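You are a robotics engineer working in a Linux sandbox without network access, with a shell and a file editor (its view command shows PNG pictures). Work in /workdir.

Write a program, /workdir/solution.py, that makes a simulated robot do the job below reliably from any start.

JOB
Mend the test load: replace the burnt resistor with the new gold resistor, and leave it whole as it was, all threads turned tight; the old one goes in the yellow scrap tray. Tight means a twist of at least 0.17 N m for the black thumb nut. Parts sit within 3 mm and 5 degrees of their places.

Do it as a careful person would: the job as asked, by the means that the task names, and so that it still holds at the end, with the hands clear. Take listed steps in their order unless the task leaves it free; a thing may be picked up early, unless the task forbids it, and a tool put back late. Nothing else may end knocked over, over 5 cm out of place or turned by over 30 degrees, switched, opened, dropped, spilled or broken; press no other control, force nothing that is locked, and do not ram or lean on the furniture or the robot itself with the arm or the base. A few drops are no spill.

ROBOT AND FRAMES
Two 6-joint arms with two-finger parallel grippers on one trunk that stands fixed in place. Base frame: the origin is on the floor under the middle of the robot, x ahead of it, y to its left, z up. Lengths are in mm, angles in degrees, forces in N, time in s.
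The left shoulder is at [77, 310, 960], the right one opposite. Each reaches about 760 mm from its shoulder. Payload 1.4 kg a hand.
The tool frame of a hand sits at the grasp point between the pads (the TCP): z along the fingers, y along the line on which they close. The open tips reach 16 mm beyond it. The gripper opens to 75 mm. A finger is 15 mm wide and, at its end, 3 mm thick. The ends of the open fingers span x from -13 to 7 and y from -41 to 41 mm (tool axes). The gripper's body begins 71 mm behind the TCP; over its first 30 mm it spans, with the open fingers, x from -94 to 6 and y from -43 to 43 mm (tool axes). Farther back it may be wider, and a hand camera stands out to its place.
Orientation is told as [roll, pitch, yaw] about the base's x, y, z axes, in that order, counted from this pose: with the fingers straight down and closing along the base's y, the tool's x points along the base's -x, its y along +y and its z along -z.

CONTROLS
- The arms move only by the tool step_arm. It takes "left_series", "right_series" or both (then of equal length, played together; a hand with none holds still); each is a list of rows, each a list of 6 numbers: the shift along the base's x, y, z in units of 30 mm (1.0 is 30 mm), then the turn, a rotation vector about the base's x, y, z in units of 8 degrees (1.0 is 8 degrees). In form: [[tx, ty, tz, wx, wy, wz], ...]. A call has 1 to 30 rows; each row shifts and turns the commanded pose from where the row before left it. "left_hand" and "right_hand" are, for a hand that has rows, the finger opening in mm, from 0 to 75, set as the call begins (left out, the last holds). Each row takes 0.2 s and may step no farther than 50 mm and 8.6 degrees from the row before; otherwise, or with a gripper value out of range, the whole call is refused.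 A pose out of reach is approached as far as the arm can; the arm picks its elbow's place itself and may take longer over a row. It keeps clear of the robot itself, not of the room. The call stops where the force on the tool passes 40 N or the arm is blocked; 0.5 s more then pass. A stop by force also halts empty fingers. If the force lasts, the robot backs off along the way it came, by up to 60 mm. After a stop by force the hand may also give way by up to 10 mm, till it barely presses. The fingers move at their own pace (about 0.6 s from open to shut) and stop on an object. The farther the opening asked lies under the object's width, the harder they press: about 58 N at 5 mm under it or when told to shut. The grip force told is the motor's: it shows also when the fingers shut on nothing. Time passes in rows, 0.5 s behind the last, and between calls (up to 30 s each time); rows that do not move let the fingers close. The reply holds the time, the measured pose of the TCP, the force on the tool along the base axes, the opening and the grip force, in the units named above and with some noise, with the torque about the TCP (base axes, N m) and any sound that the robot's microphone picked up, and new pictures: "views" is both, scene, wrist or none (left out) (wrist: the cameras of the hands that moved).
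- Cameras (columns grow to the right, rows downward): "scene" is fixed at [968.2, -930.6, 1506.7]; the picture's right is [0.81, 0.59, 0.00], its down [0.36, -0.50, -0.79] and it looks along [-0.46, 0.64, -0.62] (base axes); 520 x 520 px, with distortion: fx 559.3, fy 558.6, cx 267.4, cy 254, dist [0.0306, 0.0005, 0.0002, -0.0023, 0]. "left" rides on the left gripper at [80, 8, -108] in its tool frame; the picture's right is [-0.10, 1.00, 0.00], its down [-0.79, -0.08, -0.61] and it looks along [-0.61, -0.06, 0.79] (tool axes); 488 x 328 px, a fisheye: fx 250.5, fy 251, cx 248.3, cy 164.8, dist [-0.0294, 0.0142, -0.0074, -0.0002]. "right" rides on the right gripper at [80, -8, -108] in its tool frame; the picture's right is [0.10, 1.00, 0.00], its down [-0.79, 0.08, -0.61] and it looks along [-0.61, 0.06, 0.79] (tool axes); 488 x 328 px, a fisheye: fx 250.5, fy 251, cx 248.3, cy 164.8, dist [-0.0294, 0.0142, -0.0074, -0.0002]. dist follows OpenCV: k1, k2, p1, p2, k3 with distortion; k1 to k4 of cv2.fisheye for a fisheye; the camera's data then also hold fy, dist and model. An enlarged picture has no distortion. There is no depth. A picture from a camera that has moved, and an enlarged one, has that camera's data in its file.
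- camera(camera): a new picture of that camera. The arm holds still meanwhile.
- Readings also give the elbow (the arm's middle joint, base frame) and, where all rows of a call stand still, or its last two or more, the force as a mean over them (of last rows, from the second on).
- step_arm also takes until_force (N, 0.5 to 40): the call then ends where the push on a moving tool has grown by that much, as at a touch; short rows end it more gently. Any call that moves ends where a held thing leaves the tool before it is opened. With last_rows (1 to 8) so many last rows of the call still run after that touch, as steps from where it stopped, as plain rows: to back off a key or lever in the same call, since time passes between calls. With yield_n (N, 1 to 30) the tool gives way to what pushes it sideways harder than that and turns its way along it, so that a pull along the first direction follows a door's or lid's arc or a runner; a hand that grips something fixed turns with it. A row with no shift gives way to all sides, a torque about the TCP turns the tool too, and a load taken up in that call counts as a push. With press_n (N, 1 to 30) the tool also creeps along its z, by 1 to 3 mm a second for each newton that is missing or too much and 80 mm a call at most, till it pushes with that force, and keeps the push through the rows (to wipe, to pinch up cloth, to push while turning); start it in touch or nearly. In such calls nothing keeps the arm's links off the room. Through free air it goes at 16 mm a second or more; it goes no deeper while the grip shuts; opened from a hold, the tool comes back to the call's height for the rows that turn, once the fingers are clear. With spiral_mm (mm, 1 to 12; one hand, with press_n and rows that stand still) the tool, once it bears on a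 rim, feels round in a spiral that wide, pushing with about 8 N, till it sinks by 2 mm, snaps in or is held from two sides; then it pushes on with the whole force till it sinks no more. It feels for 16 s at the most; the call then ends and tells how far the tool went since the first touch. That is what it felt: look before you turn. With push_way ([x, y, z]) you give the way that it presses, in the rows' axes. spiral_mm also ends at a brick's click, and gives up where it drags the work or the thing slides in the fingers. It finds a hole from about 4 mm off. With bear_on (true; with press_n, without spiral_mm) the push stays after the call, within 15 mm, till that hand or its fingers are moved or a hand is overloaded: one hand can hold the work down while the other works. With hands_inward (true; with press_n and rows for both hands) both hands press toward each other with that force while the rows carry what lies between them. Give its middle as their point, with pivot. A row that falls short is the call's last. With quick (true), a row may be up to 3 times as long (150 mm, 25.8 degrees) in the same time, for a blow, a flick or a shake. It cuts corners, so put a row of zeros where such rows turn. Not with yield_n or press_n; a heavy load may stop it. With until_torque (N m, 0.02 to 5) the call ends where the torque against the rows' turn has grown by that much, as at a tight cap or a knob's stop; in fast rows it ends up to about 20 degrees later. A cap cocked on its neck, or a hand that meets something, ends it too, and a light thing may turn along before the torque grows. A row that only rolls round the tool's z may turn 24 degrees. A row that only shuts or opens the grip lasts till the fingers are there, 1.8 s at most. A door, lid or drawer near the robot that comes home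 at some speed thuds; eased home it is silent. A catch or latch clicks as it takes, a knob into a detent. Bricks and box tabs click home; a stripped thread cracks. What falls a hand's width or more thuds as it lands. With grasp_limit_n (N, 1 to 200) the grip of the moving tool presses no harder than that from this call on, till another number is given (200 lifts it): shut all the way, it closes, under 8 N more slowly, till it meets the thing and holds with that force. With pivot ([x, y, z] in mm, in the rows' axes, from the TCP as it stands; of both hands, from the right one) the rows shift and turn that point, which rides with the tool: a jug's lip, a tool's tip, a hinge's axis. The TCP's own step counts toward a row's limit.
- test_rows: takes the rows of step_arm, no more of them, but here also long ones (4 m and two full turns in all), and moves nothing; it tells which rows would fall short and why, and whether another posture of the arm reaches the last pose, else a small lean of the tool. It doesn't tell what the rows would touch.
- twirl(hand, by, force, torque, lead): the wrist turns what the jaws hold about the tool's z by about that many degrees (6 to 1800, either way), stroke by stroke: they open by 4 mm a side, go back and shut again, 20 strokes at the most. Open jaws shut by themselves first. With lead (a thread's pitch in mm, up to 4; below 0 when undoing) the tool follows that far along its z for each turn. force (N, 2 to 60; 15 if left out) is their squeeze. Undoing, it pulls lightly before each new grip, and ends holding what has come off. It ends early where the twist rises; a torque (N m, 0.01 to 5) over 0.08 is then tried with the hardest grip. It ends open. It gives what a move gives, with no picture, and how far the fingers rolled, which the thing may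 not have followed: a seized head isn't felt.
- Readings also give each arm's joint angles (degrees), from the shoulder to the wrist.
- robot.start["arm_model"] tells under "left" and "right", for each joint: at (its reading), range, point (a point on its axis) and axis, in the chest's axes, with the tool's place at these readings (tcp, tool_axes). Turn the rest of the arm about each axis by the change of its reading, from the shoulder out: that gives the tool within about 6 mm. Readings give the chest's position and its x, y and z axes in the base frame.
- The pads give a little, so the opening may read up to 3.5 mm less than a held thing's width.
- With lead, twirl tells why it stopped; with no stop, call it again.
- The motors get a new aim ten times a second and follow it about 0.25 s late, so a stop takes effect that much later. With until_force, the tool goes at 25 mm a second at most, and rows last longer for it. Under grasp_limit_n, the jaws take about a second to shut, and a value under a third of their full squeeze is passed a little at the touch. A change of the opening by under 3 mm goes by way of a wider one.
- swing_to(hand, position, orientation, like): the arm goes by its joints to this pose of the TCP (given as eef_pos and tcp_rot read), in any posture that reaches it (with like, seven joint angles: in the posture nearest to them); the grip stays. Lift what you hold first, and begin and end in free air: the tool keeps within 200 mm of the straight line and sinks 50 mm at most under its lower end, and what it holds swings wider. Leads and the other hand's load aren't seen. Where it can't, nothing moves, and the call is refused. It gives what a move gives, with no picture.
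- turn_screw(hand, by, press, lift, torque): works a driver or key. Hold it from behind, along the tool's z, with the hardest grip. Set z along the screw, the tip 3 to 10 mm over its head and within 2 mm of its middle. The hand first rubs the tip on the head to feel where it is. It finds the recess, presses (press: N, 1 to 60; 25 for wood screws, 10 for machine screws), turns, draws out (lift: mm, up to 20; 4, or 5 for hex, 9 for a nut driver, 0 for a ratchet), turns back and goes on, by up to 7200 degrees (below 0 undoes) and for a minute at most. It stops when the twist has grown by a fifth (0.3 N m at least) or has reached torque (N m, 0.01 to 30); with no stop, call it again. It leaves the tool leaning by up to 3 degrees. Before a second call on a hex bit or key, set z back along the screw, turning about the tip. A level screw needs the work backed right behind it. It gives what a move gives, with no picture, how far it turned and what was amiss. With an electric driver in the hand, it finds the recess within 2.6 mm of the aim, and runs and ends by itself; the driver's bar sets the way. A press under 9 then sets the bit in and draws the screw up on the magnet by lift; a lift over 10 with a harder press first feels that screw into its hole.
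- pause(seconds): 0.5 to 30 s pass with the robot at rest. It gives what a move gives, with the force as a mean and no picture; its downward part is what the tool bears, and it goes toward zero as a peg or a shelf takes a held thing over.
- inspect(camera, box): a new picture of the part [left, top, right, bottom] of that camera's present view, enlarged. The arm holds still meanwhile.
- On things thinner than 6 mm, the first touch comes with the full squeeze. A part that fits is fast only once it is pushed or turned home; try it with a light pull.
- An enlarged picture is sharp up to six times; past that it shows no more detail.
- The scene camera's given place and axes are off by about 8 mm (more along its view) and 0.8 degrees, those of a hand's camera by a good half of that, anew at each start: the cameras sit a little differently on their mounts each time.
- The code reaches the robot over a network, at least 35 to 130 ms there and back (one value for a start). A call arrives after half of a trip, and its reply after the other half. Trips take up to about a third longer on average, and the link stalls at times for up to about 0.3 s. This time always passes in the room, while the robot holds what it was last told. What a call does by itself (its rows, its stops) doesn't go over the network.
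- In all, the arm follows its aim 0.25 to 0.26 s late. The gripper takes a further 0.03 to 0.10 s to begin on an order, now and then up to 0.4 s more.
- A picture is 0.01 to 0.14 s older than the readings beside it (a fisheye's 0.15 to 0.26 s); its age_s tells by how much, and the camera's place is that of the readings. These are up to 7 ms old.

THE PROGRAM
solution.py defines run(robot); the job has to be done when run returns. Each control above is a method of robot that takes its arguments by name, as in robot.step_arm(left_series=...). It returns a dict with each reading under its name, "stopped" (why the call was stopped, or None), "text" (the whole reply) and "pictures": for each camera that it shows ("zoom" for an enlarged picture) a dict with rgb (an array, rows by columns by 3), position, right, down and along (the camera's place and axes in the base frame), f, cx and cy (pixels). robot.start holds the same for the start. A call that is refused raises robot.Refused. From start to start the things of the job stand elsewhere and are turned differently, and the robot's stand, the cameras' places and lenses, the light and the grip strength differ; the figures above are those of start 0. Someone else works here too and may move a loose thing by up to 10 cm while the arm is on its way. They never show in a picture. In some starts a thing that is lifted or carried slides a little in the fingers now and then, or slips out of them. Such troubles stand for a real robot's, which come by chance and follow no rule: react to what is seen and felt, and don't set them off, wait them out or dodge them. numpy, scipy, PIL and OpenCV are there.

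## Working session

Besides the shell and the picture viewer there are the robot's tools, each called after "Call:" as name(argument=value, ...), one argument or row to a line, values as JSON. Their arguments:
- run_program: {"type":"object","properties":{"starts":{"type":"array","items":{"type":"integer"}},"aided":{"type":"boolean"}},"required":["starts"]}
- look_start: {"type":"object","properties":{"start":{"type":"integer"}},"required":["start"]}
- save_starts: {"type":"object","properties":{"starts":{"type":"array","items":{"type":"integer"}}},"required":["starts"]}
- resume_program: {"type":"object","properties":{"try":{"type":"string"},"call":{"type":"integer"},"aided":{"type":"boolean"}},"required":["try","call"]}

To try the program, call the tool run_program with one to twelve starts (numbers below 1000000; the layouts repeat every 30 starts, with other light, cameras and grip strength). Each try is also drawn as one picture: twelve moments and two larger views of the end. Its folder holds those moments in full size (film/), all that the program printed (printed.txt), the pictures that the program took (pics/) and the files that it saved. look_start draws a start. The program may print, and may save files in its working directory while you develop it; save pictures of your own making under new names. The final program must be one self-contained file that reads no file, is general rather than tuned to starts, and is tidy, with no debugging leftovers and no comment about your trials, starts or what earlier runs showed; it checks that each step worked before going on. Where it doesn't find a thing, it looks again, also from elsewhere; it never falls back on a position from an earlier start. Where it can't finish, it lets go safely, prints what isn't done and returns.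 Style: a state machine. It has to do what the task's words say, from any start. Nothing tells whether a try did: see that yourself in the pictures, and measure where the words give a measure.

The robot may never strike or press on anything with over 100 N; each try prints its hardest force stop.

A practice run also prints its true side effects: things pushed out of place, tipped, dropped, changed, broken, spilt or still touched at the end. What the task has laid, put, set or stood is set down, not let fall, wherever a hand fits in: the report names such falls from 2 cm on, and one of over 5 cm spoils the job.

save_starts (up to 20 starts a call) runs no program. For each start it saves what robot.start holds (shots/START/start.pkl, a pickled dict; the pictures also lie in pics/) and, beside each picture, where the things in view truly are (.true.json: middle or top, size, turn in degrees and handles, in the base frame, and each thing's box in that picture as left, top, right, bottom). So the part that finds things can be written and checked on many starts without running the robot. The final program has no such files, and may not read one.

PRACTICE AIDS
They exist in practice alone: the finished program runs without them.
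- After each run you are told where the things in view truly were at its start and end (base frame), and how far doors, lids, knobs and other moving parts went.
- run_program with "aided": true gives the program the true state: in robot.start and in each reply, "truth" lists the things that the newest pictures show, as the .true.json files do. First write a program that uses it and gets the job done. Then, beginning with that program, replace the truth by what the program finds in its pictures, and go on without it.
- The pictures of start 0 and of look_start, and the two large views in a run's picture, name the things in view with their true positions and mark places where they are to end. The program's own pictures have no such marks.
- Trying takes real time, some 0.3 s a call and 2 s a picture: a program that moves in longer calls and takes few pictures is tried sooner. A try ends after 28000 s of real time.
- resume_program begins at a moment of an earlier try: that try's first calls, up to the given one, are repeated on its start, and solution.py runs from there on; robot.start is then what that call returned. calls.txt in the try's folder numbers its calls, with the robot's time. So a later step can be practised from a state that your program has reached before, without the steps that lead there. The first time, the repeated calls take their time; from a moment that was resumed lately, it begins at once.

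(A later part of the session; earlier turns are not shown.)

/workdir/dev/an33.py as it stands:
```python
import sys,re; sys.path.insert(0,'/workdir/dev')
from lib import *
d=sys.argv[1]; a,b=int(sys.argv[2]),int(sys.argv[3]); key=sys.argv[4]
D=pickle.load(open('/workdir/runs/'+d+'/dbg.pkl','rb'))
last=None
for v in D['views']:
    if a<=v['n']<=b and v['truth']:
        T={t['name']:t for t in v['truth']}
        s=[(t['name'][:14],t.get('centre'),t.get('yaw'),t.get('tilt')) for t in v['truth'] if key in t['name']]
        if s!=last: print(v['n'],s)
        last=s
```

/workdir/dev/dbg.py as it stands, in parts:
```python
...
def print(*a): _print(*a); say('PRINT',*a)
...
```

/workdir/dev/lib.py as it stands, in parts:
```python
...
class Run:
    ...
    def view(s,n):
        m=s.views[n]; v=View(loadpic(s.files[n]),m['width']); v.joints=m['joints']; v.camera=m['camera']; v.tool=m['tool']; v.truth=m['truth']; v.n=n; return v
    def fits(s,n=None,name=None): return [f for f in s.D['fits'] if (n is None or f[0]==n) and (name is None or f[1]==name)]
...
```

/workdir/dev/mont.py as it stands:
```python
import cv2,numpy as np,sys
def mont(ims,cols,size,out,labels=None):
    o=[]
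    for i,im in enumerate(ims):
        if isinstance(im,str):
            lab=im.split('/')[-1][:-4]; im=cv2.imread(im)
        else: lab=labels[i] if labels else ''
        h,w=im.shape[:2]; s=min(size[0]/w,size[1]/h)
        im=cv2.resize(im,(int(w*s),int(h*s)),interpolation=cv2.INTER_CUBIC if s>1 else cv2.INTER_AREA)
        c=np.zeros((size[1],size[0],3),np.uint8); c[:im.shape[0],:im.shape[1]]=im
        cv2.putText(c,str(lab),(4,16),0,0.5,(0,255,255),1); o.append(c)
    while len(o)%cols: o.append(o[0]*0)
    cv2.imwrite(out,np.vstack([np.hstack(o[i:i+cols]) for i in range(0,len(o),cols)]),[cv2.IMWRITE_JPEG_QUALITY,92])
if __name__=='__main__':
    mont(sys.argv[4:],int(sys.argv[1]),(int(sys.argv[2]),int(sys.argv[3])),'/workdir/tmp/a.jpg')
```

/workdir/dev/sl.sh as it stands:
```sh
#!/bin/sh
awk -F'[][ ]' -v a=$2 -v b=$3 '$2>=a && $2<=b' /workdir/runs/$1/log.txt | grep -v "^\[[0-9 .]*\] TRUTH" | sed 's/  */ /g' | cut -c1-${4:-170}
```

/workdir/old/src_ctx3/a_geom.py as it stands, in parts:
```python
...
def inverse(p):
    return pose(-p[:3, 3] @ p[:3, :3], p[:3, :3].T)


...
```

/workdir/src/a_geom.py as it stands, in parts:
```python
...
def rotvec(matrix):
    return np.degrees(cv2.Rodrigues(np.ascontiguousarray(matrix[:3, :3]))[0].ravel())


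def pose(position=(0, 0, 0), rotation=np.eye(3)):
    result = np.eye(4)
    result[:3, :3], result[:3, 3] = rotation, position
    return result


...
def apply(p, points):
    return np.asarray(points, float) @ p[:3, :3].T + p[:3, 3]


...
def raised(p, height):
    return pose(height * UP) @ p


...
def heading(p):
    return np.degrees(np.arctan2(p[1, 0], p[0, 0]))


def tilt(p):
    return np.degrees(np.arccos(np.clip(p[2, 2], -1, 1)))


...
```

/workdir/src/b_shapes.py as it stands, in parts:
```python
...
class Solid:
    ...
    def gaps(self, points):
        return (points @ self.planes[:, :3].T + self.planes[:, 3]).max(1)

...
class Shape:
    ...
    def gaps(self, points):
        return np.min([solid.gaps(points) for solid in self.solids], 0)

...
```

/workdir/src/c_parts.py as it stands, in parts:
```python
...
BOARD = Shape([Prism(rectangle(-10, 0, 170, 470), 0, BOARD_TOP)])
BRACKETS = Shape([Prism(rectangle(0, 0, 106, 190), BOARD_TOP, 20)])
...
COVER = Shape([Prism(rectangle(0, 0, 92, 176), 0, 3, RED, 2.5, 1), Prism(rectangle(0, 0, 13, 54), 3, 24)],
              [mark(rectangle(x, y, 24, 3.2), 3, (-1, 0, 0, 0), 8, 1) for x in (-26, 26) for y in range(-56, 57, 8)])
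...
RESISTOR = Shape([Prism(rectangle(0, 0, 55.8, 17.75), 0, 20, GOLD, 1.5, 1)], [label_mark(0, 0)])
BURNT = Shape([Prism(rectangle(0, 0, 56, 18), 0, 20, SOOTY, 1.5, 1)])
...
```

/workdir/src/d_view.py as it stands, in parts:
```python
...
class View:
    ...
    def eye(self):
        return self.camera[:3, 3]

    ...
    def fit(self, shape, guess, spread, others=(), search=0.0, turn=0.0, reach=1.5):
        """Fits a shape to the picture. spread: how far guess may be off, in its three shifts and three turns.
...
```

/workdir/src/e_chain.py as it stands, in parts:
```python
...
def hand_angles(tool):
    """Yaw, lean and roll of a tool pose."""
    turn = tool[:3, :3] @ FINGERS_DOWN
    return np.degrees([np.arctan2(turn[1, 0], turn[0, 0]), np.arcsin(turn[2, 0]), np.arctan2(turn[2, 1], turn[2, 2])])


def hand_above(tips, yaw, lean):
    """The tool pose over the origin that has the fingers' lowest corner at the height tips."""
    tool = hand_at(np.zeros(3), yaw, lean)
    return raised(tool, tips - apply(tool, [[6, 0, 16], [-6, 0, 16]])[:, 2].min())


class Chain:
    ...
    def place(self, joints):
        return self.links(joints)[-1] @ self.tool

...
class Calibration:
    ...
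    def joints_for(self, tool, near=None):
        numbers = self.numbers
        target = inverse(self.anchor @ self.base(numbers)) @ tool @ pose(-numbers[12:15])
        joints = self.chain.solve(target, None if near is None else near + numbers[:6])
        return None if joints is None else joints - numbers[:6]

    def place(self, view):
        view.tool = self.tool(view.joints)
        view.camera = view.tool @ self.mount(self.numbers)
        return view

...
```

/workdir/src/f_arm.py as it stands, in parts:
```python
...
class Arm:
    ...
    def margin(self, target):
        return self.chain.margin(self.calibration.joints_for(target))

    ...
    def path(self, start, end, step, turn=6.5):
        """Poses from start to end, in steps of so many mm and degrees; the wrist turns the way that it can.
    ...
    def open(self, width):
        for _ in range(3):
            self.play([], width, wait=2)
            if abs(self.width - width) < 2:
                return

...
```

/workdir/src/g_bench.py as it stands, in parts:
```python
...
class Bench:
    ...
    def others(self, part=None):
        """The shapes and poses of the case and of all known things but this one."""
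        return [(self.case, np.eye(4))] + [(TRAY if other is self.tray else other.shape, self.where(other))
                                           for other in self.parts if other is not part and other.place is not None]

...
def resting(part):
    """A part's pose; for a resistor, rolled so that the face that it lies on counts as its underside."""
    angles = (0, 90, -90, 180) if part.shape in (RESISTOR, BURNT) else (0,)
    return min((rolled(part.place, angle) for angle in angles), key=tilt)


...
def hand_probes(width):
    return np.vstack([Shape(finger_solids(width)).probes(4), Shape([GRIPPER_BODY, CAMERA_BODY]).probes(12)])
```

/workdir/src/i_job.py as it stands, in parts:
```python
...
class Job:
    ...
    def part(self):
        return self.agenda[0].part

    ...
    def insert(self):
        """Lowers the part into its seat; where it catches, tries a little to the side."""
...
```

```bash
cd /workdir; dev/sl.sh 015_start8 456 490 150 | grep -v "^\[[0-9 .]*\] *go" | head -50; cat dev/sh.py; python dev/an33.py 015_start8 440 565 cover; python dev/an33.py 015_start13 300 505 "gold"; python dev/an33.py 015_start4 355 445 gold
```

```text
[456 729.7] STOP stopped in row 17 (left hand): the held thing left the tool; the commanded pose is now the measured one
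[456 729.7] PRINT Could not fit the cover: the arm was stopped: stopped in row 17 (left hand): the held thing left the tool; the commanded pose is now
[456 729.7] STATE recover | fit the cover tries 2.5
[457 730.7] recover.relax at [ 5.4 31.7 97.1] [-0. 21. 0.] err [-0.3 -0.8 0.1 0.1 -0. -0.1] F [ 0.7 0.3 -0.9] M [0.02 0. 0.03] w 0.3 0.1
[458 731.8] recover.relax at [ 6. 30.6 97.8] [-0. 22. 0.] err [ 0.5 -1.1 0.7 -0. -0.1 -0.3] F [-1.1 0. 0.5] M [0. 0.04 0.03] w 0.3 0.1
[459 733.4] recover.go at [ 6. 27.8 130.6] [-1. 22. 0.] err [-0. -2.8 0.6 -0.1 -0.2 -0.5] F [ 0.3 0.5 -2.4] M [-0.03 0.01 0.03] w 0.3 0.0
[459 733.4] STATE begin | fit the cover tries 2.5
[459 733.4] STATE put_in | fit the cover tries 2.75
[460 735.9] travel.go at [-46. 51.1 174.5] [-23. 8. -0.] err [-1. -0.1 0.6 -0.4 0. -0.5] F [-3.3 0.1 -1.4] M [-0.01 -0.03 0.06] w 0.3 0.0
[461 735.9] fit case12 [-0.87 0.09 -0.1 ] [ 0.22 -0.06 0.06] d [-0.87 0.09 -0.1 ] sup 0.97 201
[462 735.9] fit COVER [-3.24 28.23 84.27] [-0.26 -0.38 0.56] d [-9.22 -2.34 0.41] sup 0.13 84
[463 735.9] fit COVER [-8.44 27.89 86.39] [ 1.31 -0.58 0.54] d [-14.42 -2.68 2.54] sup 0.24 107
[464 738.7] travel.go at [-45.6 48.9 159.2] [-23. 8. -0.] err [-0.6 -2.3 -0.8 -0.2 -0.2 -0.5] F [ 4.2 -0.3 1.6] M [ 0.01 0.01 -0.04] w 0.3 0.1
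[466 738.7] fit COVER [ 38.47 129.04 19.21] [-3.54 -1.12 16.15] d [ 3.57 -1.26 11.21] sup 0.14 113
[466 738.7] fit COVER [ 38.02 134.62 7.21] [-0.81 -0.45 8.65] d [-2.32 3.21 7.21] sup 0.21 76
[467 741.5] travel.go at [ 17.1 74.7 161.2] [-16. 8. 0.] err [ 0.1 0.1 1.2 -0. -0.4 -0.4] F [-3.1 0.8 -1.3] M [ 0.01 -0.04 0. ] w 0.3 0.0
[469 741.5] fit COVER [ 26.84 133.35 14.88] [-0.03 -0.53 5.48] d [-1.51 3.76 6.88] sup 0.21 109
[469 741.5] fit COVER [ 30.83 135.87 5.05] [ 1.76 -2.14 7.32] d [-0.88 5.66 5.05] sup 0.21 83
[470 745.2] travel.go at [-139.8 47.9 160.9] [-31. 8. -0.] err [-2.5 -0.2 1. 0. 0.2 -0.3] F [ 3.9 -1.4 2.4] M [0.01 0.06 0.08] w 0.3 0.1
[472 745.2] fit COVER [ 44.86 131.7 17.08] [-1.96 -0.12 23.79] d [4.14 1.09 9.08] sup 0.17 120
[472 745.2] fit COVER [ 54.16 135.11 8.74] [-2.73 -0.2 22.89] d [5.15 3.73 8.74] sup 0.15 109
[473 748.5] travel.go at [-82.9 154.6 160.3] [-4. 9. -0.] err [ 1.8 0.2 0.2 -0.1 -0.6 0.1] F [3.2 0.2 2.3] M [-0.03 0.02 -0.1 ] w 0.3 0.1
[475 748.5] fit COVER [ 44.19 125.01 12.92] [-1.05 -0.95 16.45] d [5.65 2.25 4.92] sup 0.13 48
[475 748.5] fit COVER [ 49.22 111.69 5.23] [-1.22 -0.8 10.34] d [ 3.63 -9.53 5.23] sup 0.14 45
[476 752.7] travel.go at [-72.6 -67.4 161.2] [-41. 8. -0.] err [-0.7 -3. 1.2 -0.6 -0. -0.6] F [0.1 0.4 0.2] M [-0.01 0.03 0.02] w 0.3 0.1
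[478 752.7] fit COVER [ 38.74 111.01 5.15] [ -1.09 -2.38 -82.03] d [-10.09 1.15 -2.85] sup 0.11 32
[478 752.7] fit COVER [ 49.52 115.1 -5.95] [ -2.19 1.48 -82.4 ] d [-5.39 1.93 -5.95] sup 0.14 43
[478 752.7] fit COVER [13.52 91.13 53.54] [ 0.25 1.62 -72.63] d [ 0.43 0.75 -1.46] sup 0.1 56
[479 756.0] travel.go at [ 8.9 -163.9 161.2] [-43. 16. 0.] err [-1. -1.4 1.2 -0.2 -0.2 -0.3] F [-4.6 5.4 -3. ] M [-0.04 -0.04 -0.01] w 0.3 0.1
[481 760.5] travel.go at [-143. 234.7 161.3] [15. 8. -0.] err [-0.2 -0.3 1.3 -0.2 -0.4 -0.5] F [-1.5 -1.2 -1. ] M [ 0.03 -0.08 0.01] w 0.3 0.1
[483 765.1] travel.go at [-122.4 -157.5 162.1] [-56. 9. -0.] err [-0.9 -2.5 2.1 -0.7 -0.1 -0.7] F [-0.4 -0.1 1.1] M [ 0.05 -0.03 0.03] w 0.3 0.1
[485 769.7] travel.go at [-53.5 282.3 160.2] [19. 8. -0.] err [-1.6 0.6 0.2 -0.2 0. -0.1] F [3.5 0.1 1.9] M [ 0. 0.02 -0.01] w 0.3 0.0
[486 769.7] PRINT Could not fit the cover: the cover is not to be found
[486 769.7] STATE recover | fit the cover tries 3.75
[487 771.1] recover.relax at [-54.3 281.5 159.7] [19. 8. -0.] err [-0.8 -0.8 -0.5 0. -0.1 -0.2] F [ 0. 0.1 -0.4] M [-0.02 -0.03 -0.04] w 0.3 0.1
[488 772.1] recover.go at [-54.5 280.2 159.3] [18. 8. -0.] err [-0.2 -1.3 -0.3 0. -0.1 -0.7] F [2.7 2.7 2.1] M [ 0. -0.01 -0.01] w 0.3 0.0
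[488 772.1] STATE begin | fit the cover tries 3.75
[488 772.1] STATE put_in | fit the cover tries 4.0
[489 774.4] travel.go at [-85.7 152. 160.5] [-5. 8. -0.] err [-0.9 -2.4 0.5 -0.1 0.2 -0.4] F [ 1.9 -0.3 0.6] M [-0.03 -0.03 -0.05] w 0.3 0.0
import sys; sys.path.insert(0,'/workdir/dev')
from lib import *
R=Run(sys.argv[1]); cols=int(sys.argv[2]); sz=int(sys.argv[3]); gain=float(sys.argv[4])
ns=[int(x) for x in sys.argv[5:]]
ns=[n for n in ns if n in R.views]
mont([R.over(n,2 if R.view(n).image.shape[0]<400 else 1,gain=gain) for n in ns],cols,(sz,int(sz*.8)),'tmp/a.jpg',ns)
441 [('red vented cov', [469.0, 518.0, 812.0], -91.0, 0)]
455 [('red vented cov', [467.0, 517.0, 833.0], -91.0, 1)]
461 [('red vented cov', [429.0, 296.0, 849.0], -89.0, 20)]
300 [('gold resistor', [460.0, 91.0, 826.0], -90.0, 0), ('gold resistor', [480.0, 242.0, 818.0], -38.0, 0), ('gold resistor', [460.0, 7.0, 826.0], -90.0, 0)]
317 [('gold resistor', [460.0, 91.0, 826.0], -90.0, 0), ('gold resistor', [480.0, 242.0, 839.0], -38.0, 0), ('gold resistor', [460.0, 7.0, 826.0], -90.0, 0)]
324 [('gold resistor', [460.0, 91.0, 826.0], -90.0, 0), ('gold resistor', [495.0, 228.0, 817.0], 157.0, 90), ('gold resistor', [460.0, 7.0, 826.0], -90.0, 0)]
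374 [('gold resistor', [460.0, 91.0, 826.0], -90.0, 0), ('gold resistor', [495.0, 229.0, 839.0], 165.0, 90), ('gold resistor', [460.0, 7.0, 826.0], -90.0, 0)]
376 [('gold resistor', [460.0, 91.0, 826.0], -90.0, 0), ('gold resistor', [389.0, 241.0, 844.0], 70.0, 151), ('gold resistor', [460.0, 7.0, 826.0], -90.0, 0)]
387 [('gold resistor', [460.0, 91.0, 826.0], -90.0, 0), ('gold resistor', [387.0, 237.0, 818.0], 70.0, 180), ('gold resistor', [460.0, 7.0, 826.0], -90.0, 0)]
364 [('gold resistor', [510.0, 192.0, 826.0], -90.0, 0), ('gold resistor', [427.0, 649.0, 831.0], -30.0, 0), ('gold resistor', [510.0, 108.0, 826.0], -90.0, 0)]
371 [('gold resistor', [510.0, 192.0, 826.0], -90.0, 0), ('gold resistor', [509.0, 163.0, 830.0], 90.0, 105), ('gold resistor', [510.0, 108.0, 826.0], -90.0, 0)]
404 [('gold resistor', [510.0, 192.0, 826.0], -90.0, 0), ('gold resistor', [508.0, 163.0, 851.0], 91.0, 106), ('gold resistor', [510.0, 108.0, 826.0], -90.0, 0)]
407 [('gold resistor', [510.0, 192.0, 826.0], -90.0, 0), ('gold resistor', [457.0, 655.0, 842.0], 154.0, 145), ('gold resistor', [510.0, 108.0, 826.0], -90.0, 0)]
414 [('gold resistor', [510.0, 192.0, 826.0], -90.0, 0), ('gold resistor', [456.0, 654.0, 854.0], 154.0, 145), ('gold resistor', [510.0, 108.0, 826.0], -90.0, 0)]
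417 [('gold resistor', [510.0, 192.0, 826.0], -90.0, 0), ('gold resistor', [406.0, 391.0, 989.0], 14.0, 99), ('gold resistor', [510.0, 108.0, 826.0], -90.0, 0)]
423 [('gold resistor', [510.0, 192.0, 826.0], -90.0, 0), ('gold resistor', [405.0, 390.0, 1001.0], 14.0, 100), ('gold resistor', [510.0, 108.0, 826.0], -90.0, 0)]
425 [('gold resistor', [510.0, 192.0, 826.0], -90.0, 0), ('gold resistor', [404.0, 390.0, 990.0], 16.0, 99), ('gold resistor', [510.0, 108.0, 826.0], -90.0, 0)]
431 [('gold resistor', [510.0, 192.0, 826.0], -90.0, 0), ('gold resistor', [404.0, 390.0, 1003.0], 16.0, 99), ('gold resistor', [510.0, 108.0, 826.0], -90.0, 0)]
433 [('gold resistor', [510.0, 192.0, 826.0], -90.0, 0), ('gold resistor', [405.0, 391.0, 991.0], 14.0, 99), ('gold resistor', [510.0, 108.0, 826.0], -90.0, 0)]
439 [('gold resistor', [510.0, 192.0, 826.0], -90.0, 0), ('gold resistor', [405.0, 390.0, 1004.0], 13.0, 99), ('gold resistor', [510.0, 108.0, 826.0], -90.0, 0)]
441 [('gold resistor', [510.0, 192.0, 826.0], -90.0, 0), ('gold resistor', [404.0, 390.0, 988.0], 16.0, 99), ('gold resistor', [510.0, 108.0, 826.0], -90.0, 0)]
443 [('gold resistor', [510.0, 192.0, 826.0], -90.0, 0), ('gold resistor', [405.0, 390.0, 991.0], 13.0, 99), ('gold resistor', [510.0, 108.0, 826.0], -90.0, 0)]
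```

```bash
cd /workdir; python dev/sh.py 015_start8 3 480 1.0 465 466 468 469 474 475; cp tmp/a.jpg tmp/b.jpg; python dev/sh.py 015_start4 3 480 1.0 376 377 380 381 386 387 390 392; cp tmp/a.jpg tmp/c.jpg; python dev/sh.py 015_start13 3 480 1.0 332 333 339 341 344 345 388 389 390 391 392
```

```text
(no output)
```

View /workdir/tmp/b.jpg

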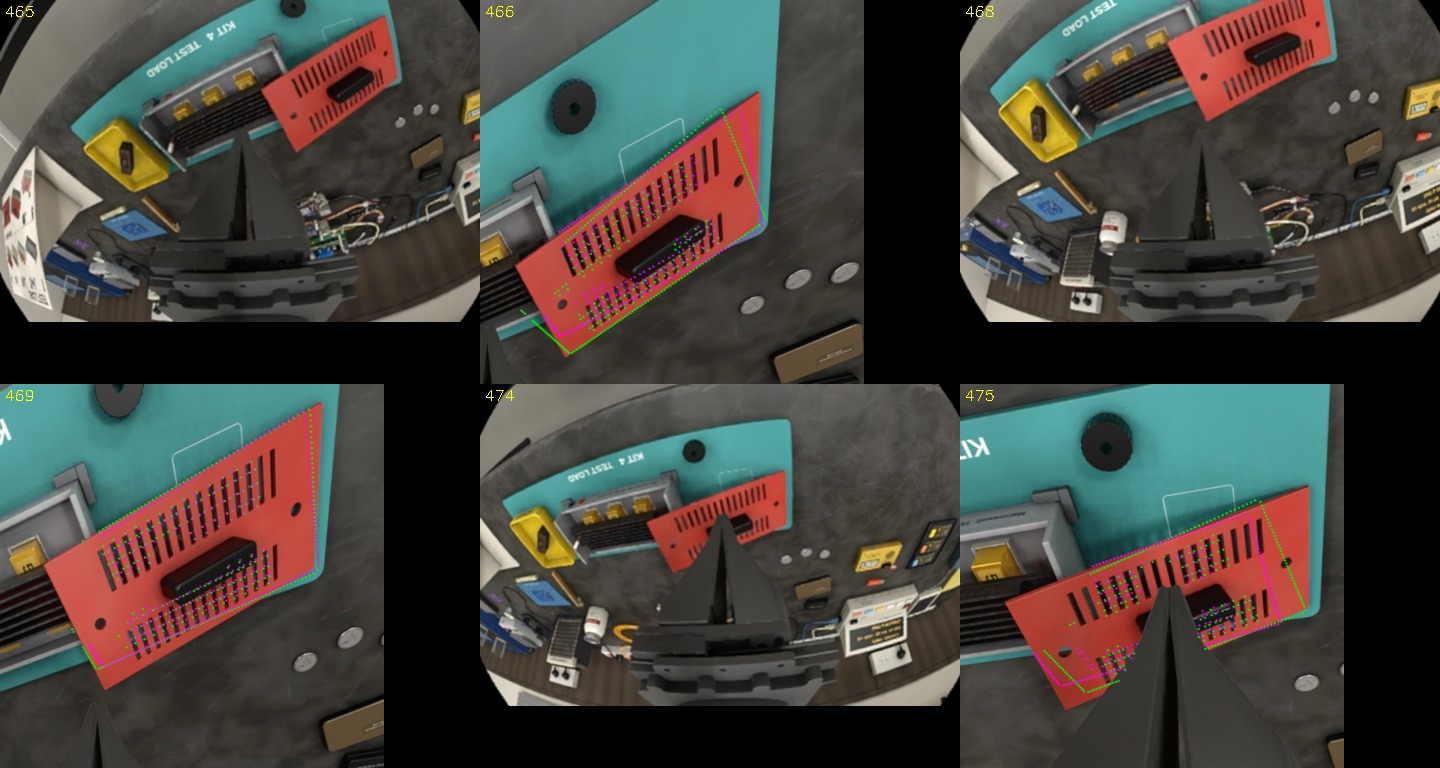

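View /workdir/tmp/c.jpg

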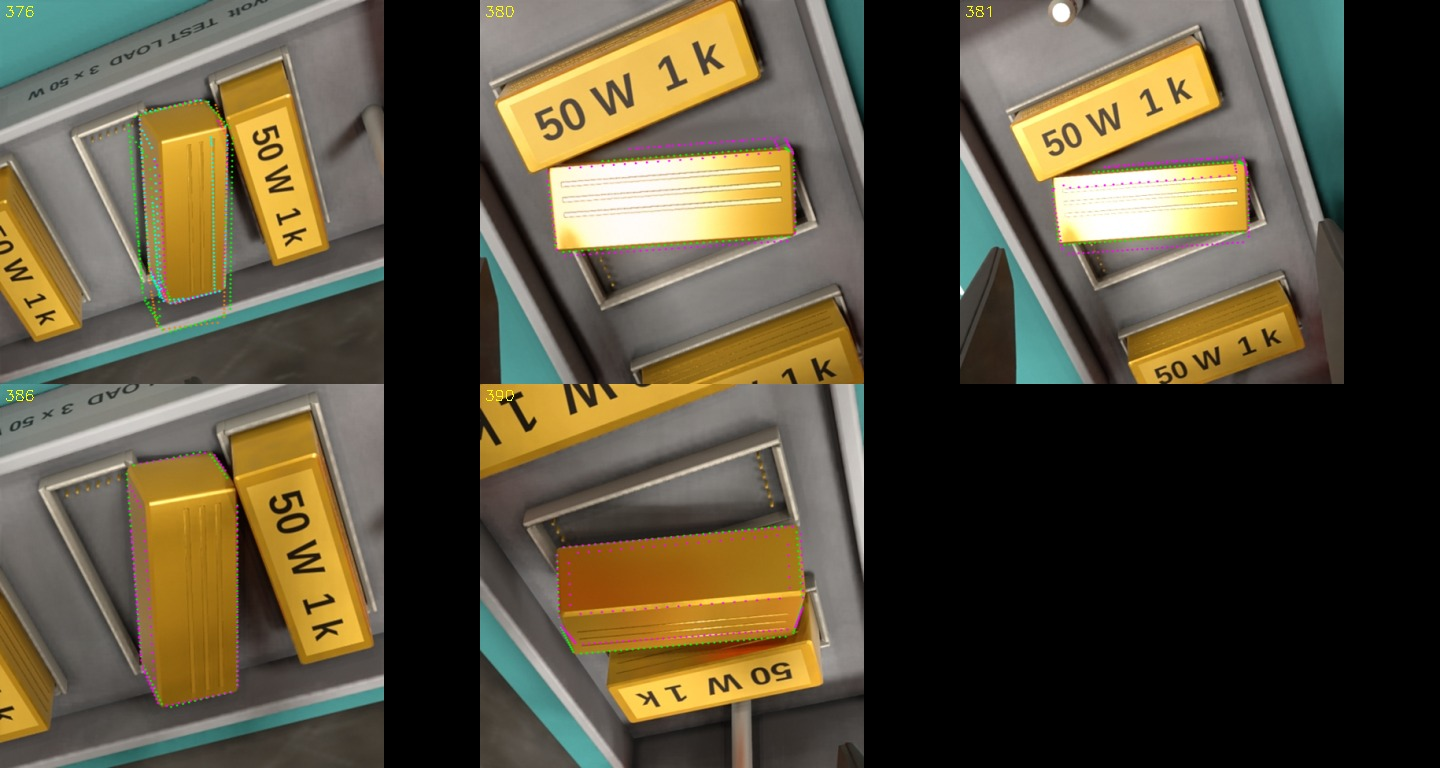

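View /workdir/tmp/a.jpg

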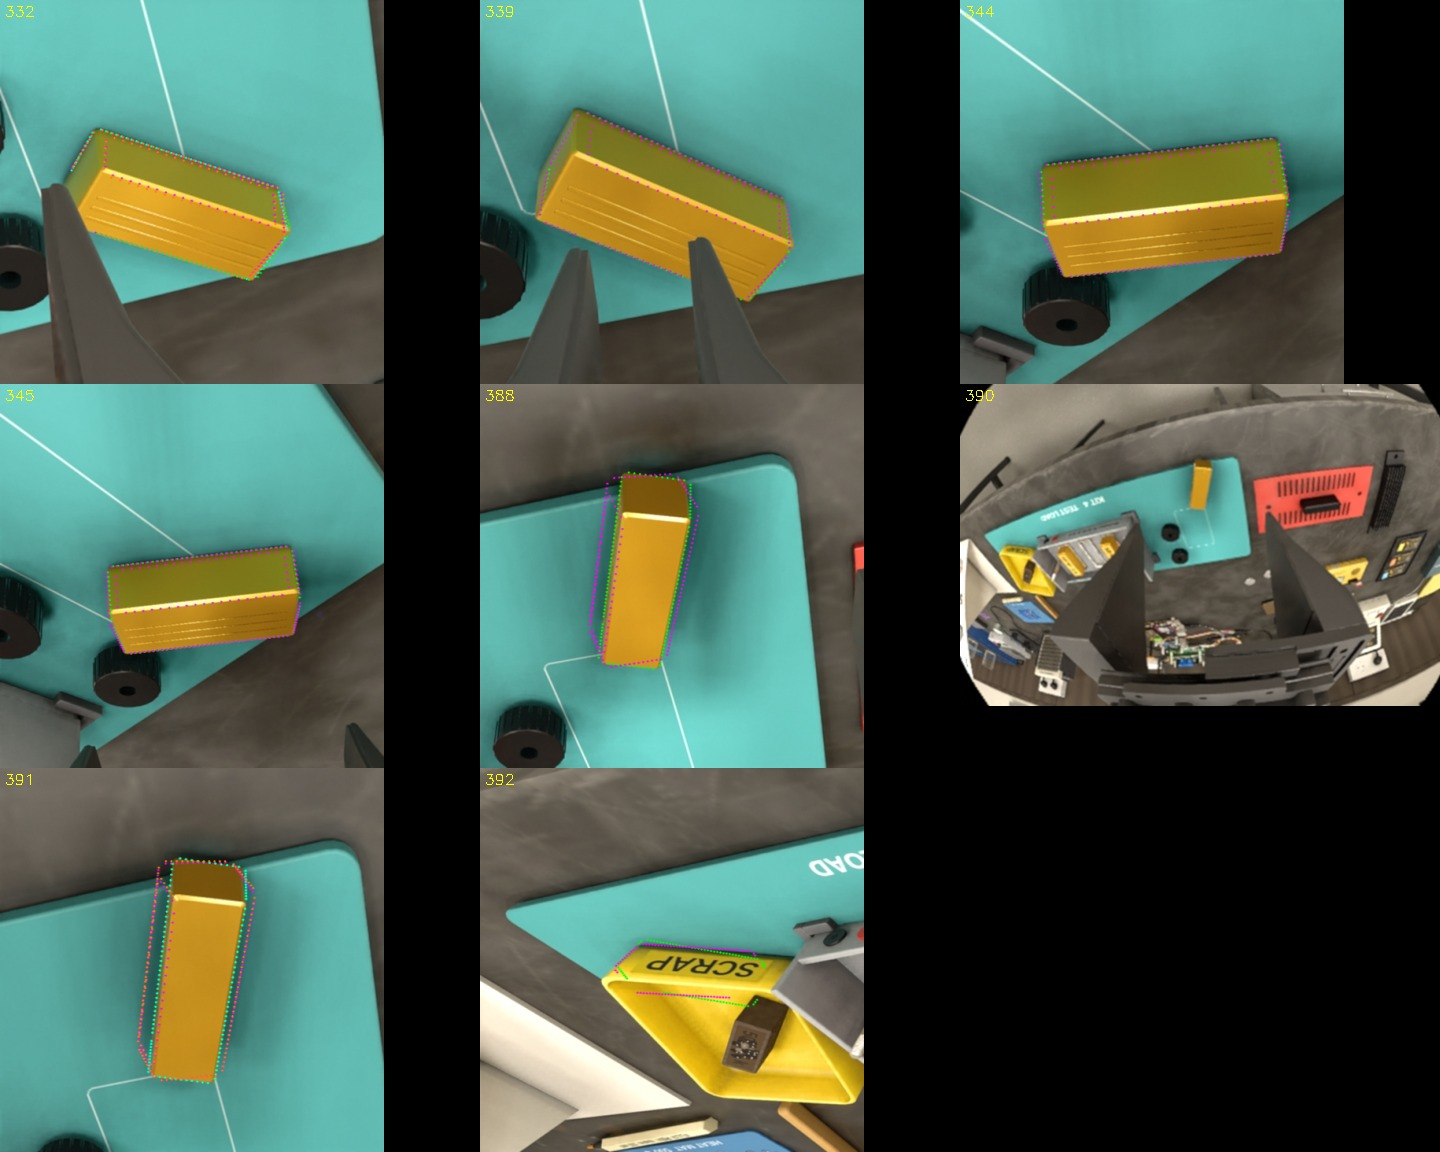

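```bash
cd /workdir; cat >> dev/lib.py <<'E'
class _U(pickle.Unpickler):
    def persistent_load(s,k): return None if k=='robot' else np.zeros((328,488,4),np.float32) if k=='image' else globals()[k]
def ckpt(run,n):
    fs=sorted(glob.glob(f'/workdir/runs/{run}/ckpt/*.pkl')); f=[f for f in fs if int(os.path.basename(f)[:4])<=n][-1]
    return _U(open(f,'rb')).load()
E
cat > dev/an44.py <<'E'
import sys; sys.path.insert(0,'/workdir/dev')
from lib import *
job=ckpt('015_start16',320); b=job.bench; arm=job.arm; sp=b.spare
print(sp.place[:3,3],rotvec(sp.place),heading(sp.place),tilt(sp.place),arm.foot, arm.chain.limits.tolist())
names=['board','brk','case']+[p.name for p in b.parts if p is not sp]
for off in (0,-20,-30,-40,-50,20,30,40):
  for g in sp.grips[:6]:
    for lean in (22,29,36,40,43,46,50,55):
        t=resting(sp)@hand_above(g.tips,g.yaw+off,lean)
        q=[arm.calibration.joints_for(x) for x in (t,raised(t,45))]
        if q[0] is None or arm.chain.margin(q[0])<-12: continue
        P=apply(raised(t,3),hand_probes(g.opening+10*(off!=0 and g.opening<40)))
        things=[(BOARD,np.eye(4)),(BRACKETS,np.eye(4)),*b.others(sp)]
        G=[(round(sh.gaps(apply(inverse(pl),P)).min(),1),nm) for nm,(sh,pl) in zip(names,things)]+[(round(P[:,2].min(),1),'table')]
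        print(off,g.yaw,g.tips,lean,hand_angles(t).round(),q[0].round(),[round(arm.chain.margin(x)) for x in q],*min(G))
E
python dev/an44.py
```

```text
[ 96.22 -35.47   2.24] [ 2.66  7.84 39.95] 40.29544437401401 8.111033733245794 [-440.43  165.72  122.85] [[-148.0, 173.0], [-88.0, 118.0], [2.0, 175.0], [-88.0, 88.0], [2.0, 178.0], [-118.0, 118.0]]
0 0 10.5 55 [34. 48.  8.] [ 28.  71.  33.  57. 135.  61.] [-7, -90] -1.7 scrap tray
0 -90 4 36 [-46.  31.  -7.] [ 14.  69.  36.  53.  67. -26.] [-4, -90] 2.6 case
0 -90 4 40 [-45.  35.  -8.] [ 13.  62.  49.  42.  65. -25.] [9, 1] -1.7 case
0 -90 4 43 [-45.  38.  -8.] [ 12.  59.  56.  36.  63. -25.] [16, 10] -0.9 case
0 -90 4 46 [-44.  41.  -8.] [ 12.  57.  63.  29.  62. -24.] [23, 17] -1.6 case
0 -90 4 50 [-43.  45.  -9.] [ 11.  54.  70.  21.  60. -22.] [30, 25] -1.5 case
0 -90 4 55 [-42.  49. -10.] [ 10.  52.  78.  11.  57. -20.] [35, 34] -5.8 brk
0 -90 9 36 [-46.  31.  -7.] [ 14.  69.  34.  55.  67. -26.] [-6, -90] 7.5 case
0 -90 9 40 [-45.  35.  -8.] [ 13.  62.  48.  44.  65. -25.] [8, -1] -1.6 case
0 -90 9 43 [-45.  38.  -8.] [ 12.  59.  55.  37.  63. -25.] [15, 9] -0.8 case
0 -90 9 46 [-44.  41.  -8.] [ 12.  57.  62.  30.  62. -24.] [22, 16] -1.3 case
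0 -90 9 50 [-43.  45.  -9.] [ 11.  54.  69.  22.  60. -22.] [29, 24] -1.5 case
0 -90 9 55 [-42.  49. -10.] [ 10.  51.  77.  12.  57. -20.] [35, 33] -2.3 case
-20 0 10.5 40 [18. 32.  3.] [ 22.  66.  39.  52. 112.  40.] [-1, -16] 11.8 case
-20 0 10.5 43 [18. 35.  3.] [ 23.  62.  48.  45. 114.  40.] [8, -1] 4.9 case
-20 0 10.5 46 [18. 38.  3.] [ 24.  59.  55.  38. 116.  39.] [15, 8] -0.2 case
-20 0 10.5 50 [17. 42.  4.] [ 25.  56.  62.  31. 119.  39.] [22, 17] -0.9 case
-20 0 10.5 55 [17. 47.  4.] [ 26.  53.  70.  21. 122.  37.] [30, 26] -1.1 case
-20 -90 4 46 [-63.  43. -11.] [ 10.  71.  34.  56.  49. -46.] [-6, -90] 2.9 case
-20 -90 4 50 [-62.  47. -11.] [  9.  67.  44.  47.  46. -45.] [4, -4] -0.6 right thumb nut
-20 -90 4 55 [-60.  52. -12.] [  7.  63.  54.  37.  42. -43.] [14, 8] -3.1 brk
-20 -90 9 46 [-63.  43. -11.] [ 10.  72.  32.  57.  49. -46.] [-8, -90] 3.6 case
-20 -90 9 50 [-62.  47. -11.] [  9.  67.  43.  48.  46. -45.] [3, -6] 3.3 right thumb nut
-20 -90 9 55 [-60.  52. -12.] [  7.  63.  53.  38.  42. -43.] [13, 7] -4.0 right thumb nut
-30 0 10.5 36 [ 9. 28.  1.] [ 21.  67.  37.  53. 104.  31.] [-3, -90] 13.3 board
-30 0 10.5 40 [ 9. 32.  1.] [ 21.  61.  50.  42. 106.  30.] [10, 1] 13.7 board
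-30 0 10.5 43 [ 9. 35.  1.] [ 22.  57.  57.  36. 108.  30.] [17, 11] 12.5 case
-30 0 10.5 46 [ 9. 38.  2.] [ 22.  55.  64.  29. 109.  30.] [24, 18] 11.9 case
-30 0 10.5 50 [ 9. 42.  2.] [ 23.  52.  71.  21. 112.  29.] [31, 26] 9.6 case
-30 0 10.5 55 [ 9. 47.  2.] [ 24.  49.  79.  11. 114.  28.] [39, 35] -1.2 case
-40 0 10.5 36 [ 0. 28. -0.] [19. 63. 45. 46. 98. 21.] [5, -6] 15.6 board
-40 0 10.5 40 [ 0. 32. -0.] [ 20.  58.  56.  36. 100.  21.] [16, 9] 15.7 board
-40 0 10.5 43 [ 0. 35. -0.] [ 20.  55.  63.  30. 101.  21.] [23, 17] 14.6 case
-40 0 10.5 46 [ 0. 38. -0.] [ 21.  52.  69.  23. 102.  20.] [29, 24] 12.5 case
-40 0 10.5 50 [ 0. 42. -0.] [ 21.  49.  76.  15. 103.  20.] [36, 32] 9.9 case
-40 0 10.5 55 [ 0. 47. -0.] [ 22.  47.  84.   5. 105.  19.] [44, 40] 1.4 case
-50 0 10.5 36 [-9. 28. -2.] [18. 61. 48. 43. 92. 12.] [8, -1] 13.4 board
-50 0 10.5 40 [-9. 32. -2.] [18. 56. 59. 33. 93. 12.] [19, 13] 13.7 board
-50 0 10.5 43 [-9. 35. -2.] [19. 53. 66. 26. 93. 12.] [26, 21] 14.0 board
-50 0 10.5 46 [-9. 38. -2.] [19. 51. 72. 20. 94. 12.] [32, 27] 14.3 board
-50 0 10.5 50 [-8. 42. -2.] [19. 48. 79. 11. 95. 12.] [39, 35] 9.0 case
-50 0 10.5 55 [-8. 47. -2.] [19. 46. 87.  1. 95. 11.] [47, 43] -0.6 case
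20 -90 4 36 [-27.  29.  -5.] [16. 62. 49. 42. 79. -7.] [9, 1] 4.3 board
20 -90 4 40 [-27.  33.  -5.] [16. 57. 60. 32. 78. -6.] [20, 14] 4.2 board
20 -90 4 43 [-27.  36.  -5.] [15. 54. 67. 25. 78. -6.] [27, 21] 4.1 board
20 -90 4 46 [-26.  39.  -5.] [15. 52. 73. 19. 77. -5.] [33, 28] 4.1 board
20 -90 4 50 [-26.  43.  -6.] [15. 49. 79. 10. 76. -5.] [39, 36] -4.5 case
20 -90 4 55 [-25.  48.  -6.] [15. 47. 87. -0. 76. -4.] [47, 44] -3.4 case
20 -90 9 36 [-27.  29.  -5.] [16. 62. 48. 43. 79. -7.] [8, -1] 9.2 board
20 -90 9 40 [-27.  33.  -5.] [16. 57. 59. 33. 78. -6.] [19, 12] 9.1 board
20 -90 9 43 [-27.  36.  -5.] [15. 54. 66. 26. 78. -6.] [26, 20] 9.1 board
20 -90 9 46 [-26.  39.  -5.] [15. 51. 72. 20. 77. -5.] [32, 27] 9.0 board
20 -90 9 50 [-26.  43.  -6.] [15. 49. 79. 11. 76. -5.] [39, 35] 0.4 case
20 -90 9 55 [-25.  48.  -6.] [15. 46. 86.  1. 76. -4.] [46, 43] -5.1 case
30 -90 4 36 [-18.  28.  -3.] [17. 61. 51. 40. 86.  3.] [11, 3] 5.5 board
30 -90 4 40 [-18.  32.  -3.] [17. 56. 61. 31. 86.  3.] [21, 15] 6.1 board
30 -90 4 43 [-18.  35.  -4.] [17. 53. 68. 24. 86.  3.] [28, 23] 6.5 board
30 -90 4 46 [-17.  38.  -4.] [17. 51. 74. 17. 86.  3.] [34, 29] 6.2 case
30 -90 4 50 [-17.  42.  -4.] [17. 48. 81.  9. 86.  4.] [41, 37] -2.7 case
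30 -90 4 55 [-17.  47.  -4.] [17. 46. 88. -1. 86.  4.] [48, 45] -2.6 case
30 -90 9 36 [-18.  28.  -3.] [17. 61. 50. 42. 86.  3.] [10, 1] 8.5 board
30 -90 9 40 [-18.  32.  -3.] [17. 56. 61. 32. 86.  3.] [21, 14] 8.4 board
30 -90 9 43 [-18.  35.  -4.] [17. 53. 67. 25. 85.  3.] [27, 22] 8.3 board
30 -90 9 46 [-17.  38.  -4.] [17. 51. 73. 18. 85.  3.] [33, 28] 8.4 board
30 -90 9 50 [-17.  42.  -4.] [17. 48. 80. 10. 85.  4.] [40, 36] 1.7 case
30 -90 9 55 [-17.  47.  -4.] [17. 46. 88. -0. 86.  4.] [48, 44] -2.4 case
40 -90 4 36 [-9. 28. -2.] [18. 61. 50. 41. 92. 12.] [10, 1] 8.6 table
40 -90 4 40 [-9. 32. -2.] [19. 56. 61. 32. 93. 12.] [21, 14] 8.5 table
40 -90 4 43 [-9. 35. -2.] [19. 53. 67. 25. 93. 12.] [27, 22] 7.7 case
40 -90 4 46 [-9. 38. -2.] [19. 51. 73. 18. 94. 12.] [33, 28] 6.5 case
40 -90 4 50 [-8. 42. -2.] [19. 48. 80. 10. 95. 12.] [40, 36] 3.4 case
40 -90 4 55 [-8. 47. -2.] [19. 46. 88.  0. 95. 11.] [48, 44] -0.7 case
40 -90 9 36 [-9. 28. -2.] [18. 61. 49. 42. 92. 12.] [9, -1] 11.1 board
40 -90 9 40 [-9. 32. -2.] [19. 56. 60. 33. 93. 12.] [20, 13] 10.9 board
40 -90 9 43 [-9. 35. -2.] [19. 53. 66. 26. 93. 12.] [26, 21] 10.1 case
40 -90 9 46 [-9. 38. -2.] [19. 51. 72. 19. 94. 12.] [32, 28] 8.8 case
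40 -90 9 50 [-8. 42. -2.] [19. 48. 79. 11. 95. 12.] [39, 35] 6.9 case
40 -90 9 55 [-8. 47. -2.] [19. 46. 87.  1. 95. 11.] [47, 44] -0.4 case
```

```bash
cd /workdir; cat > dev/an45.py <<'E'
import sys; sys.path.insert(0,'/workdir/dev')
from lib import *
R=Run('015_start8'); job=ckpt('015_start8',459); b=job.bench; b.cover.place=None
ims=[]
for n in (466,469,472,475,478,492,495):
    if n not in R.files: continue
    v=R.view(n)
    for f in R.fits(n,'COVER')[:2]:
        t0=time.time(); out=[]
        for reach in (15,25,40):
            r=v.fit(COVER,f[2],[25,25,40,25,25,15],b.others(b.cover),reach=reach)
            r2=v.fit(COVER,r.pose,[10,10,8,12,12,12],b.others(b.cover),10,10)
            out.append(f'{r.support:.2f}>{r2.support:.2f} {r2.pose[:3,3].round()} {tilt(r2.pose):.0f}')
        print(n,f[2][:3,3].round(),*out,round(time.time()-t0,1),sep=' | ')
E
python dev/an45.py
```

```text
466 | [ 35. 130.   8.] | 0.99>0.99 [ 20. 141.  37.] 20 | 0.99>0.99 [ 20. 141.  37.] 20 | 0.99>0.99 [ 20. 141.  37.] 20 | 1.0
466 | [ 40. 131.   0.] | 0.99>0.99 [ 20. 141.  37.] 20 | 0.99>0.99 [ 20. 141.  37.] 20 | 0.99>0.99 [ 20. 141.  37.] 20 | 1.0
469 | [ 28. 130.   8.] | 0.99>0.99 [ 20. 143.  37.] 20 | 0.99>0.99 [ 20. 143.  37.] 20 | 0.99>0.99 [ 20. 143.  37.] 20 | 1.0
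469 | [ 32. 130.   0.] | 0.17>0.21 [ 26. 138.  19.] 36 | 0.99>0.99 [ 20. 143.  37.] 20 | 0.99>0.99 [ 20. 143.  37.] 20 | 1.0
472 | [ 41. 131.   8.] | 0.10>0.16 [ 42. 133.  17.] 6 | 0.99>0.99 [ 20. 142.  36.] 20 | 0.99>0.99 [ 20. 142.  36.] 20 | 0.8
472 | [ 49. 131.   0.] | 0.12>0.17 [ 53. 127.  10.] 7 | 0.99>0.99 [ 20. 142.  36.] 20 | 0.99>0.99 [ 20. 142.  36.] 20 | 0.9
475 | [ 39. 123.   8.] | 0.10>0.09 [ 43. 132.  10.] 10 | 0.09>0.13 [ 24. 111.  38.] 7 | 0.96>0.96 [ 20. 141.  37.] 20 | 0.8
475 | [ 46. 121.   0.] | 0.08>0.10 [ 30. 125.  26.] 14 | 0.14>0.13 [ 37. 124.  16.] 13 | 0.96>0.96 [ 20. 141.  37.] 20 | 0.9
478 | [ 49. 110.   8.] | 0.10>0.11 [ 38. 111.   3.] 39 | 0.16>0.16 [ 26. 111.   9.] 15 | 0.19>0.26 [ 50. 115.   0.] 18 | 0.5
478 | [ 55. 113.   0.] | 0.05>0.08 [ 57. 121. -16.] 16 | 0.14>0.17 [ 32. 111.   0.] 12 | 0.20>0.26 [ 49. 115.   1.] 17 | 0.5
```

```bash
cd /workdir; cat > dev/an46.py <<'E'
import sys; sys.path.insert(0,'/workdir/dev')
from lib import *
for d in sorted(glob.glob('/workdir/runs/015_start*')):
    out=[]
    for f in sorted(glob.glob(d+'/ckpt/*_lift.pkl')):
        j=_U(open(f,'rb')).load()
        if j.part.shape in (RESISTOR,BURNT): out.append((os.path.basename(f)[:4],j.part.name[:3],tuple(j.way.grip),hand_angles(j.arm.tool).round().tolist(),j.arm.width))
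    print(d[-7:],*out,sep='\n   ')
E
python dev/an46.py
```

```text
Traceback (most recent call last):
  File "/workdir/dev/an46.py", line 6, in <module>
    j=_U(open(f,'rb')).load()
      ^^
NameError: name '_U' is not defined
```

```bash
cd /workdir; sed -i 's/class _U(/class Unp(/; s/return _U(open/return Unp(open/' dev/lib.py; sed -i 's/_U(/Unp(/' dev/an46.py; python dev/an46.py
```

```text
_start0
   ('0318', 'bur', (0, 18, 32, 10.5, 0), [-0.0, 40.0, 0.0], 17.3)
   ('0357', 'new', (0, 18, 32, 10.5, 0), [-35.0, 25.0, -10.0], 17.2)
_start1
   ('0281', 'bur', (0, 18, 32, 10.5, 0), [-1.0, 43.0, 0.0], 16.8)
   ('0326', 'new', (-90, 56, 72, 4, 0), [-31.0, 4.0, -8.0], 55.2)
   ('0356', 'new', (0, 18, 32, 10.5, 0), [-2.0, 22.0, -0.0], 17.2)
start10
   ('0254', 'bur', (0, 18, 32, 10.5, 0), [0.0, 22.0, 0.0], 17.2)
   ('0295', 'new', (0, 18, 32, 10.5, 0), [11.0, 22.0, 0.0], 17.0)
start13
   ('0275', 'bur', (0, 18, 32, 10.5, 0), [0.0, 36.0, -0.0], 16.8)
   ('0312', 'new', (0, 18, 32, 10.5, 0), [51.0, 22.0, -0.0], 17.3)
   ('0369', 'new', (-90, 56, 72, 9, 0), [-41.0, 27.0, -1.0], 55.1)
start16
   ('0289', 'bur', (0, 18, 32, 10.5, 0), [-0.0, 29.0, 0.0], 16.8)
start18
   ('0036', 'new', (-90, 56, 72, 9, 0), [-82.0, -34.0, -0.0], 55.3)
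start24
   ('0298', 'bur', (0, 18, 32, 10.5, 0), [-0.0, 36.0, 0.0], 17.2)
   ('0335', 'new', (0, 18, 32, 10.5, 0), [-1.0, 22.0, -0.0], 17.3)
start25
   ('0304', 'bur', (0, 18, 32, 10.5, 0), [-0.0, 40.0, 0.0], 17.0)
   ('0346', 'new', (90, 56, 72, 9, 0), [-114.0, 12.0, 13.0], 55.1)
   ('0376', 'new', (0, 18, 32, 10.5, 0), [0.0, 22.0, 0.0], 17.1)
_start4
   ('0282', 'bur', (0, 18, 32, 10.5, 0), [-0.0, 29.0, -0.0], 17.1)
   ('0326', 'new', (-90, 56, 72, 9, 0), [30.0, 22.0, -0.0], 55.4)
   ('0359', 'new', (0, 18, 32, 10.5, 0), [60.0, 22.0, -0.0], 17.0)
   ('0399', 'new', (90, 56, 72, 9, 0), [76.0, 10.0, 2.0], 56.3)
_start7
   ('0274', 'bur', (0, 18, 32, 10.5, 0), [-0.0, 40.0, 0.0], 17.0)
   ('0313', 'new', (0, 18, 32, 10.5, 0), [-13.0, 22.0, -0.0], 17.2)
   ('0350', 'new', (0, 18, 32, 10.5, 0), [1.0, 22.0, 0.0], 16.8)
   ('0393', 'new', (0, 18, 32, 10.5, 0), [-0.0, 22.0, 0.0], 17.3)
_start8
   ('0057', 'new', (-90, 56, 72, 9, 0), [-4.0, 36.0, -0.0], 55.0)
   ('0310', 'bur', (0, 18, 32, 10.5, 0), [-0.0, 22.0, -0.0], 17.2)
   ('0349', 'new', (0, 18, 32, 10.5, 0), [60.0, 22.0, -0.0], 17.3)
_start9
   ('0289', 'bur', (0, 18, 32, 10.5, 0), [-0.0, 40.0, 0.0], 16.8)
   ('0330', 'new', (0, 18, 32, 10.5, 0), [-36.0, 27.0, -10.0], 17.1)
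```

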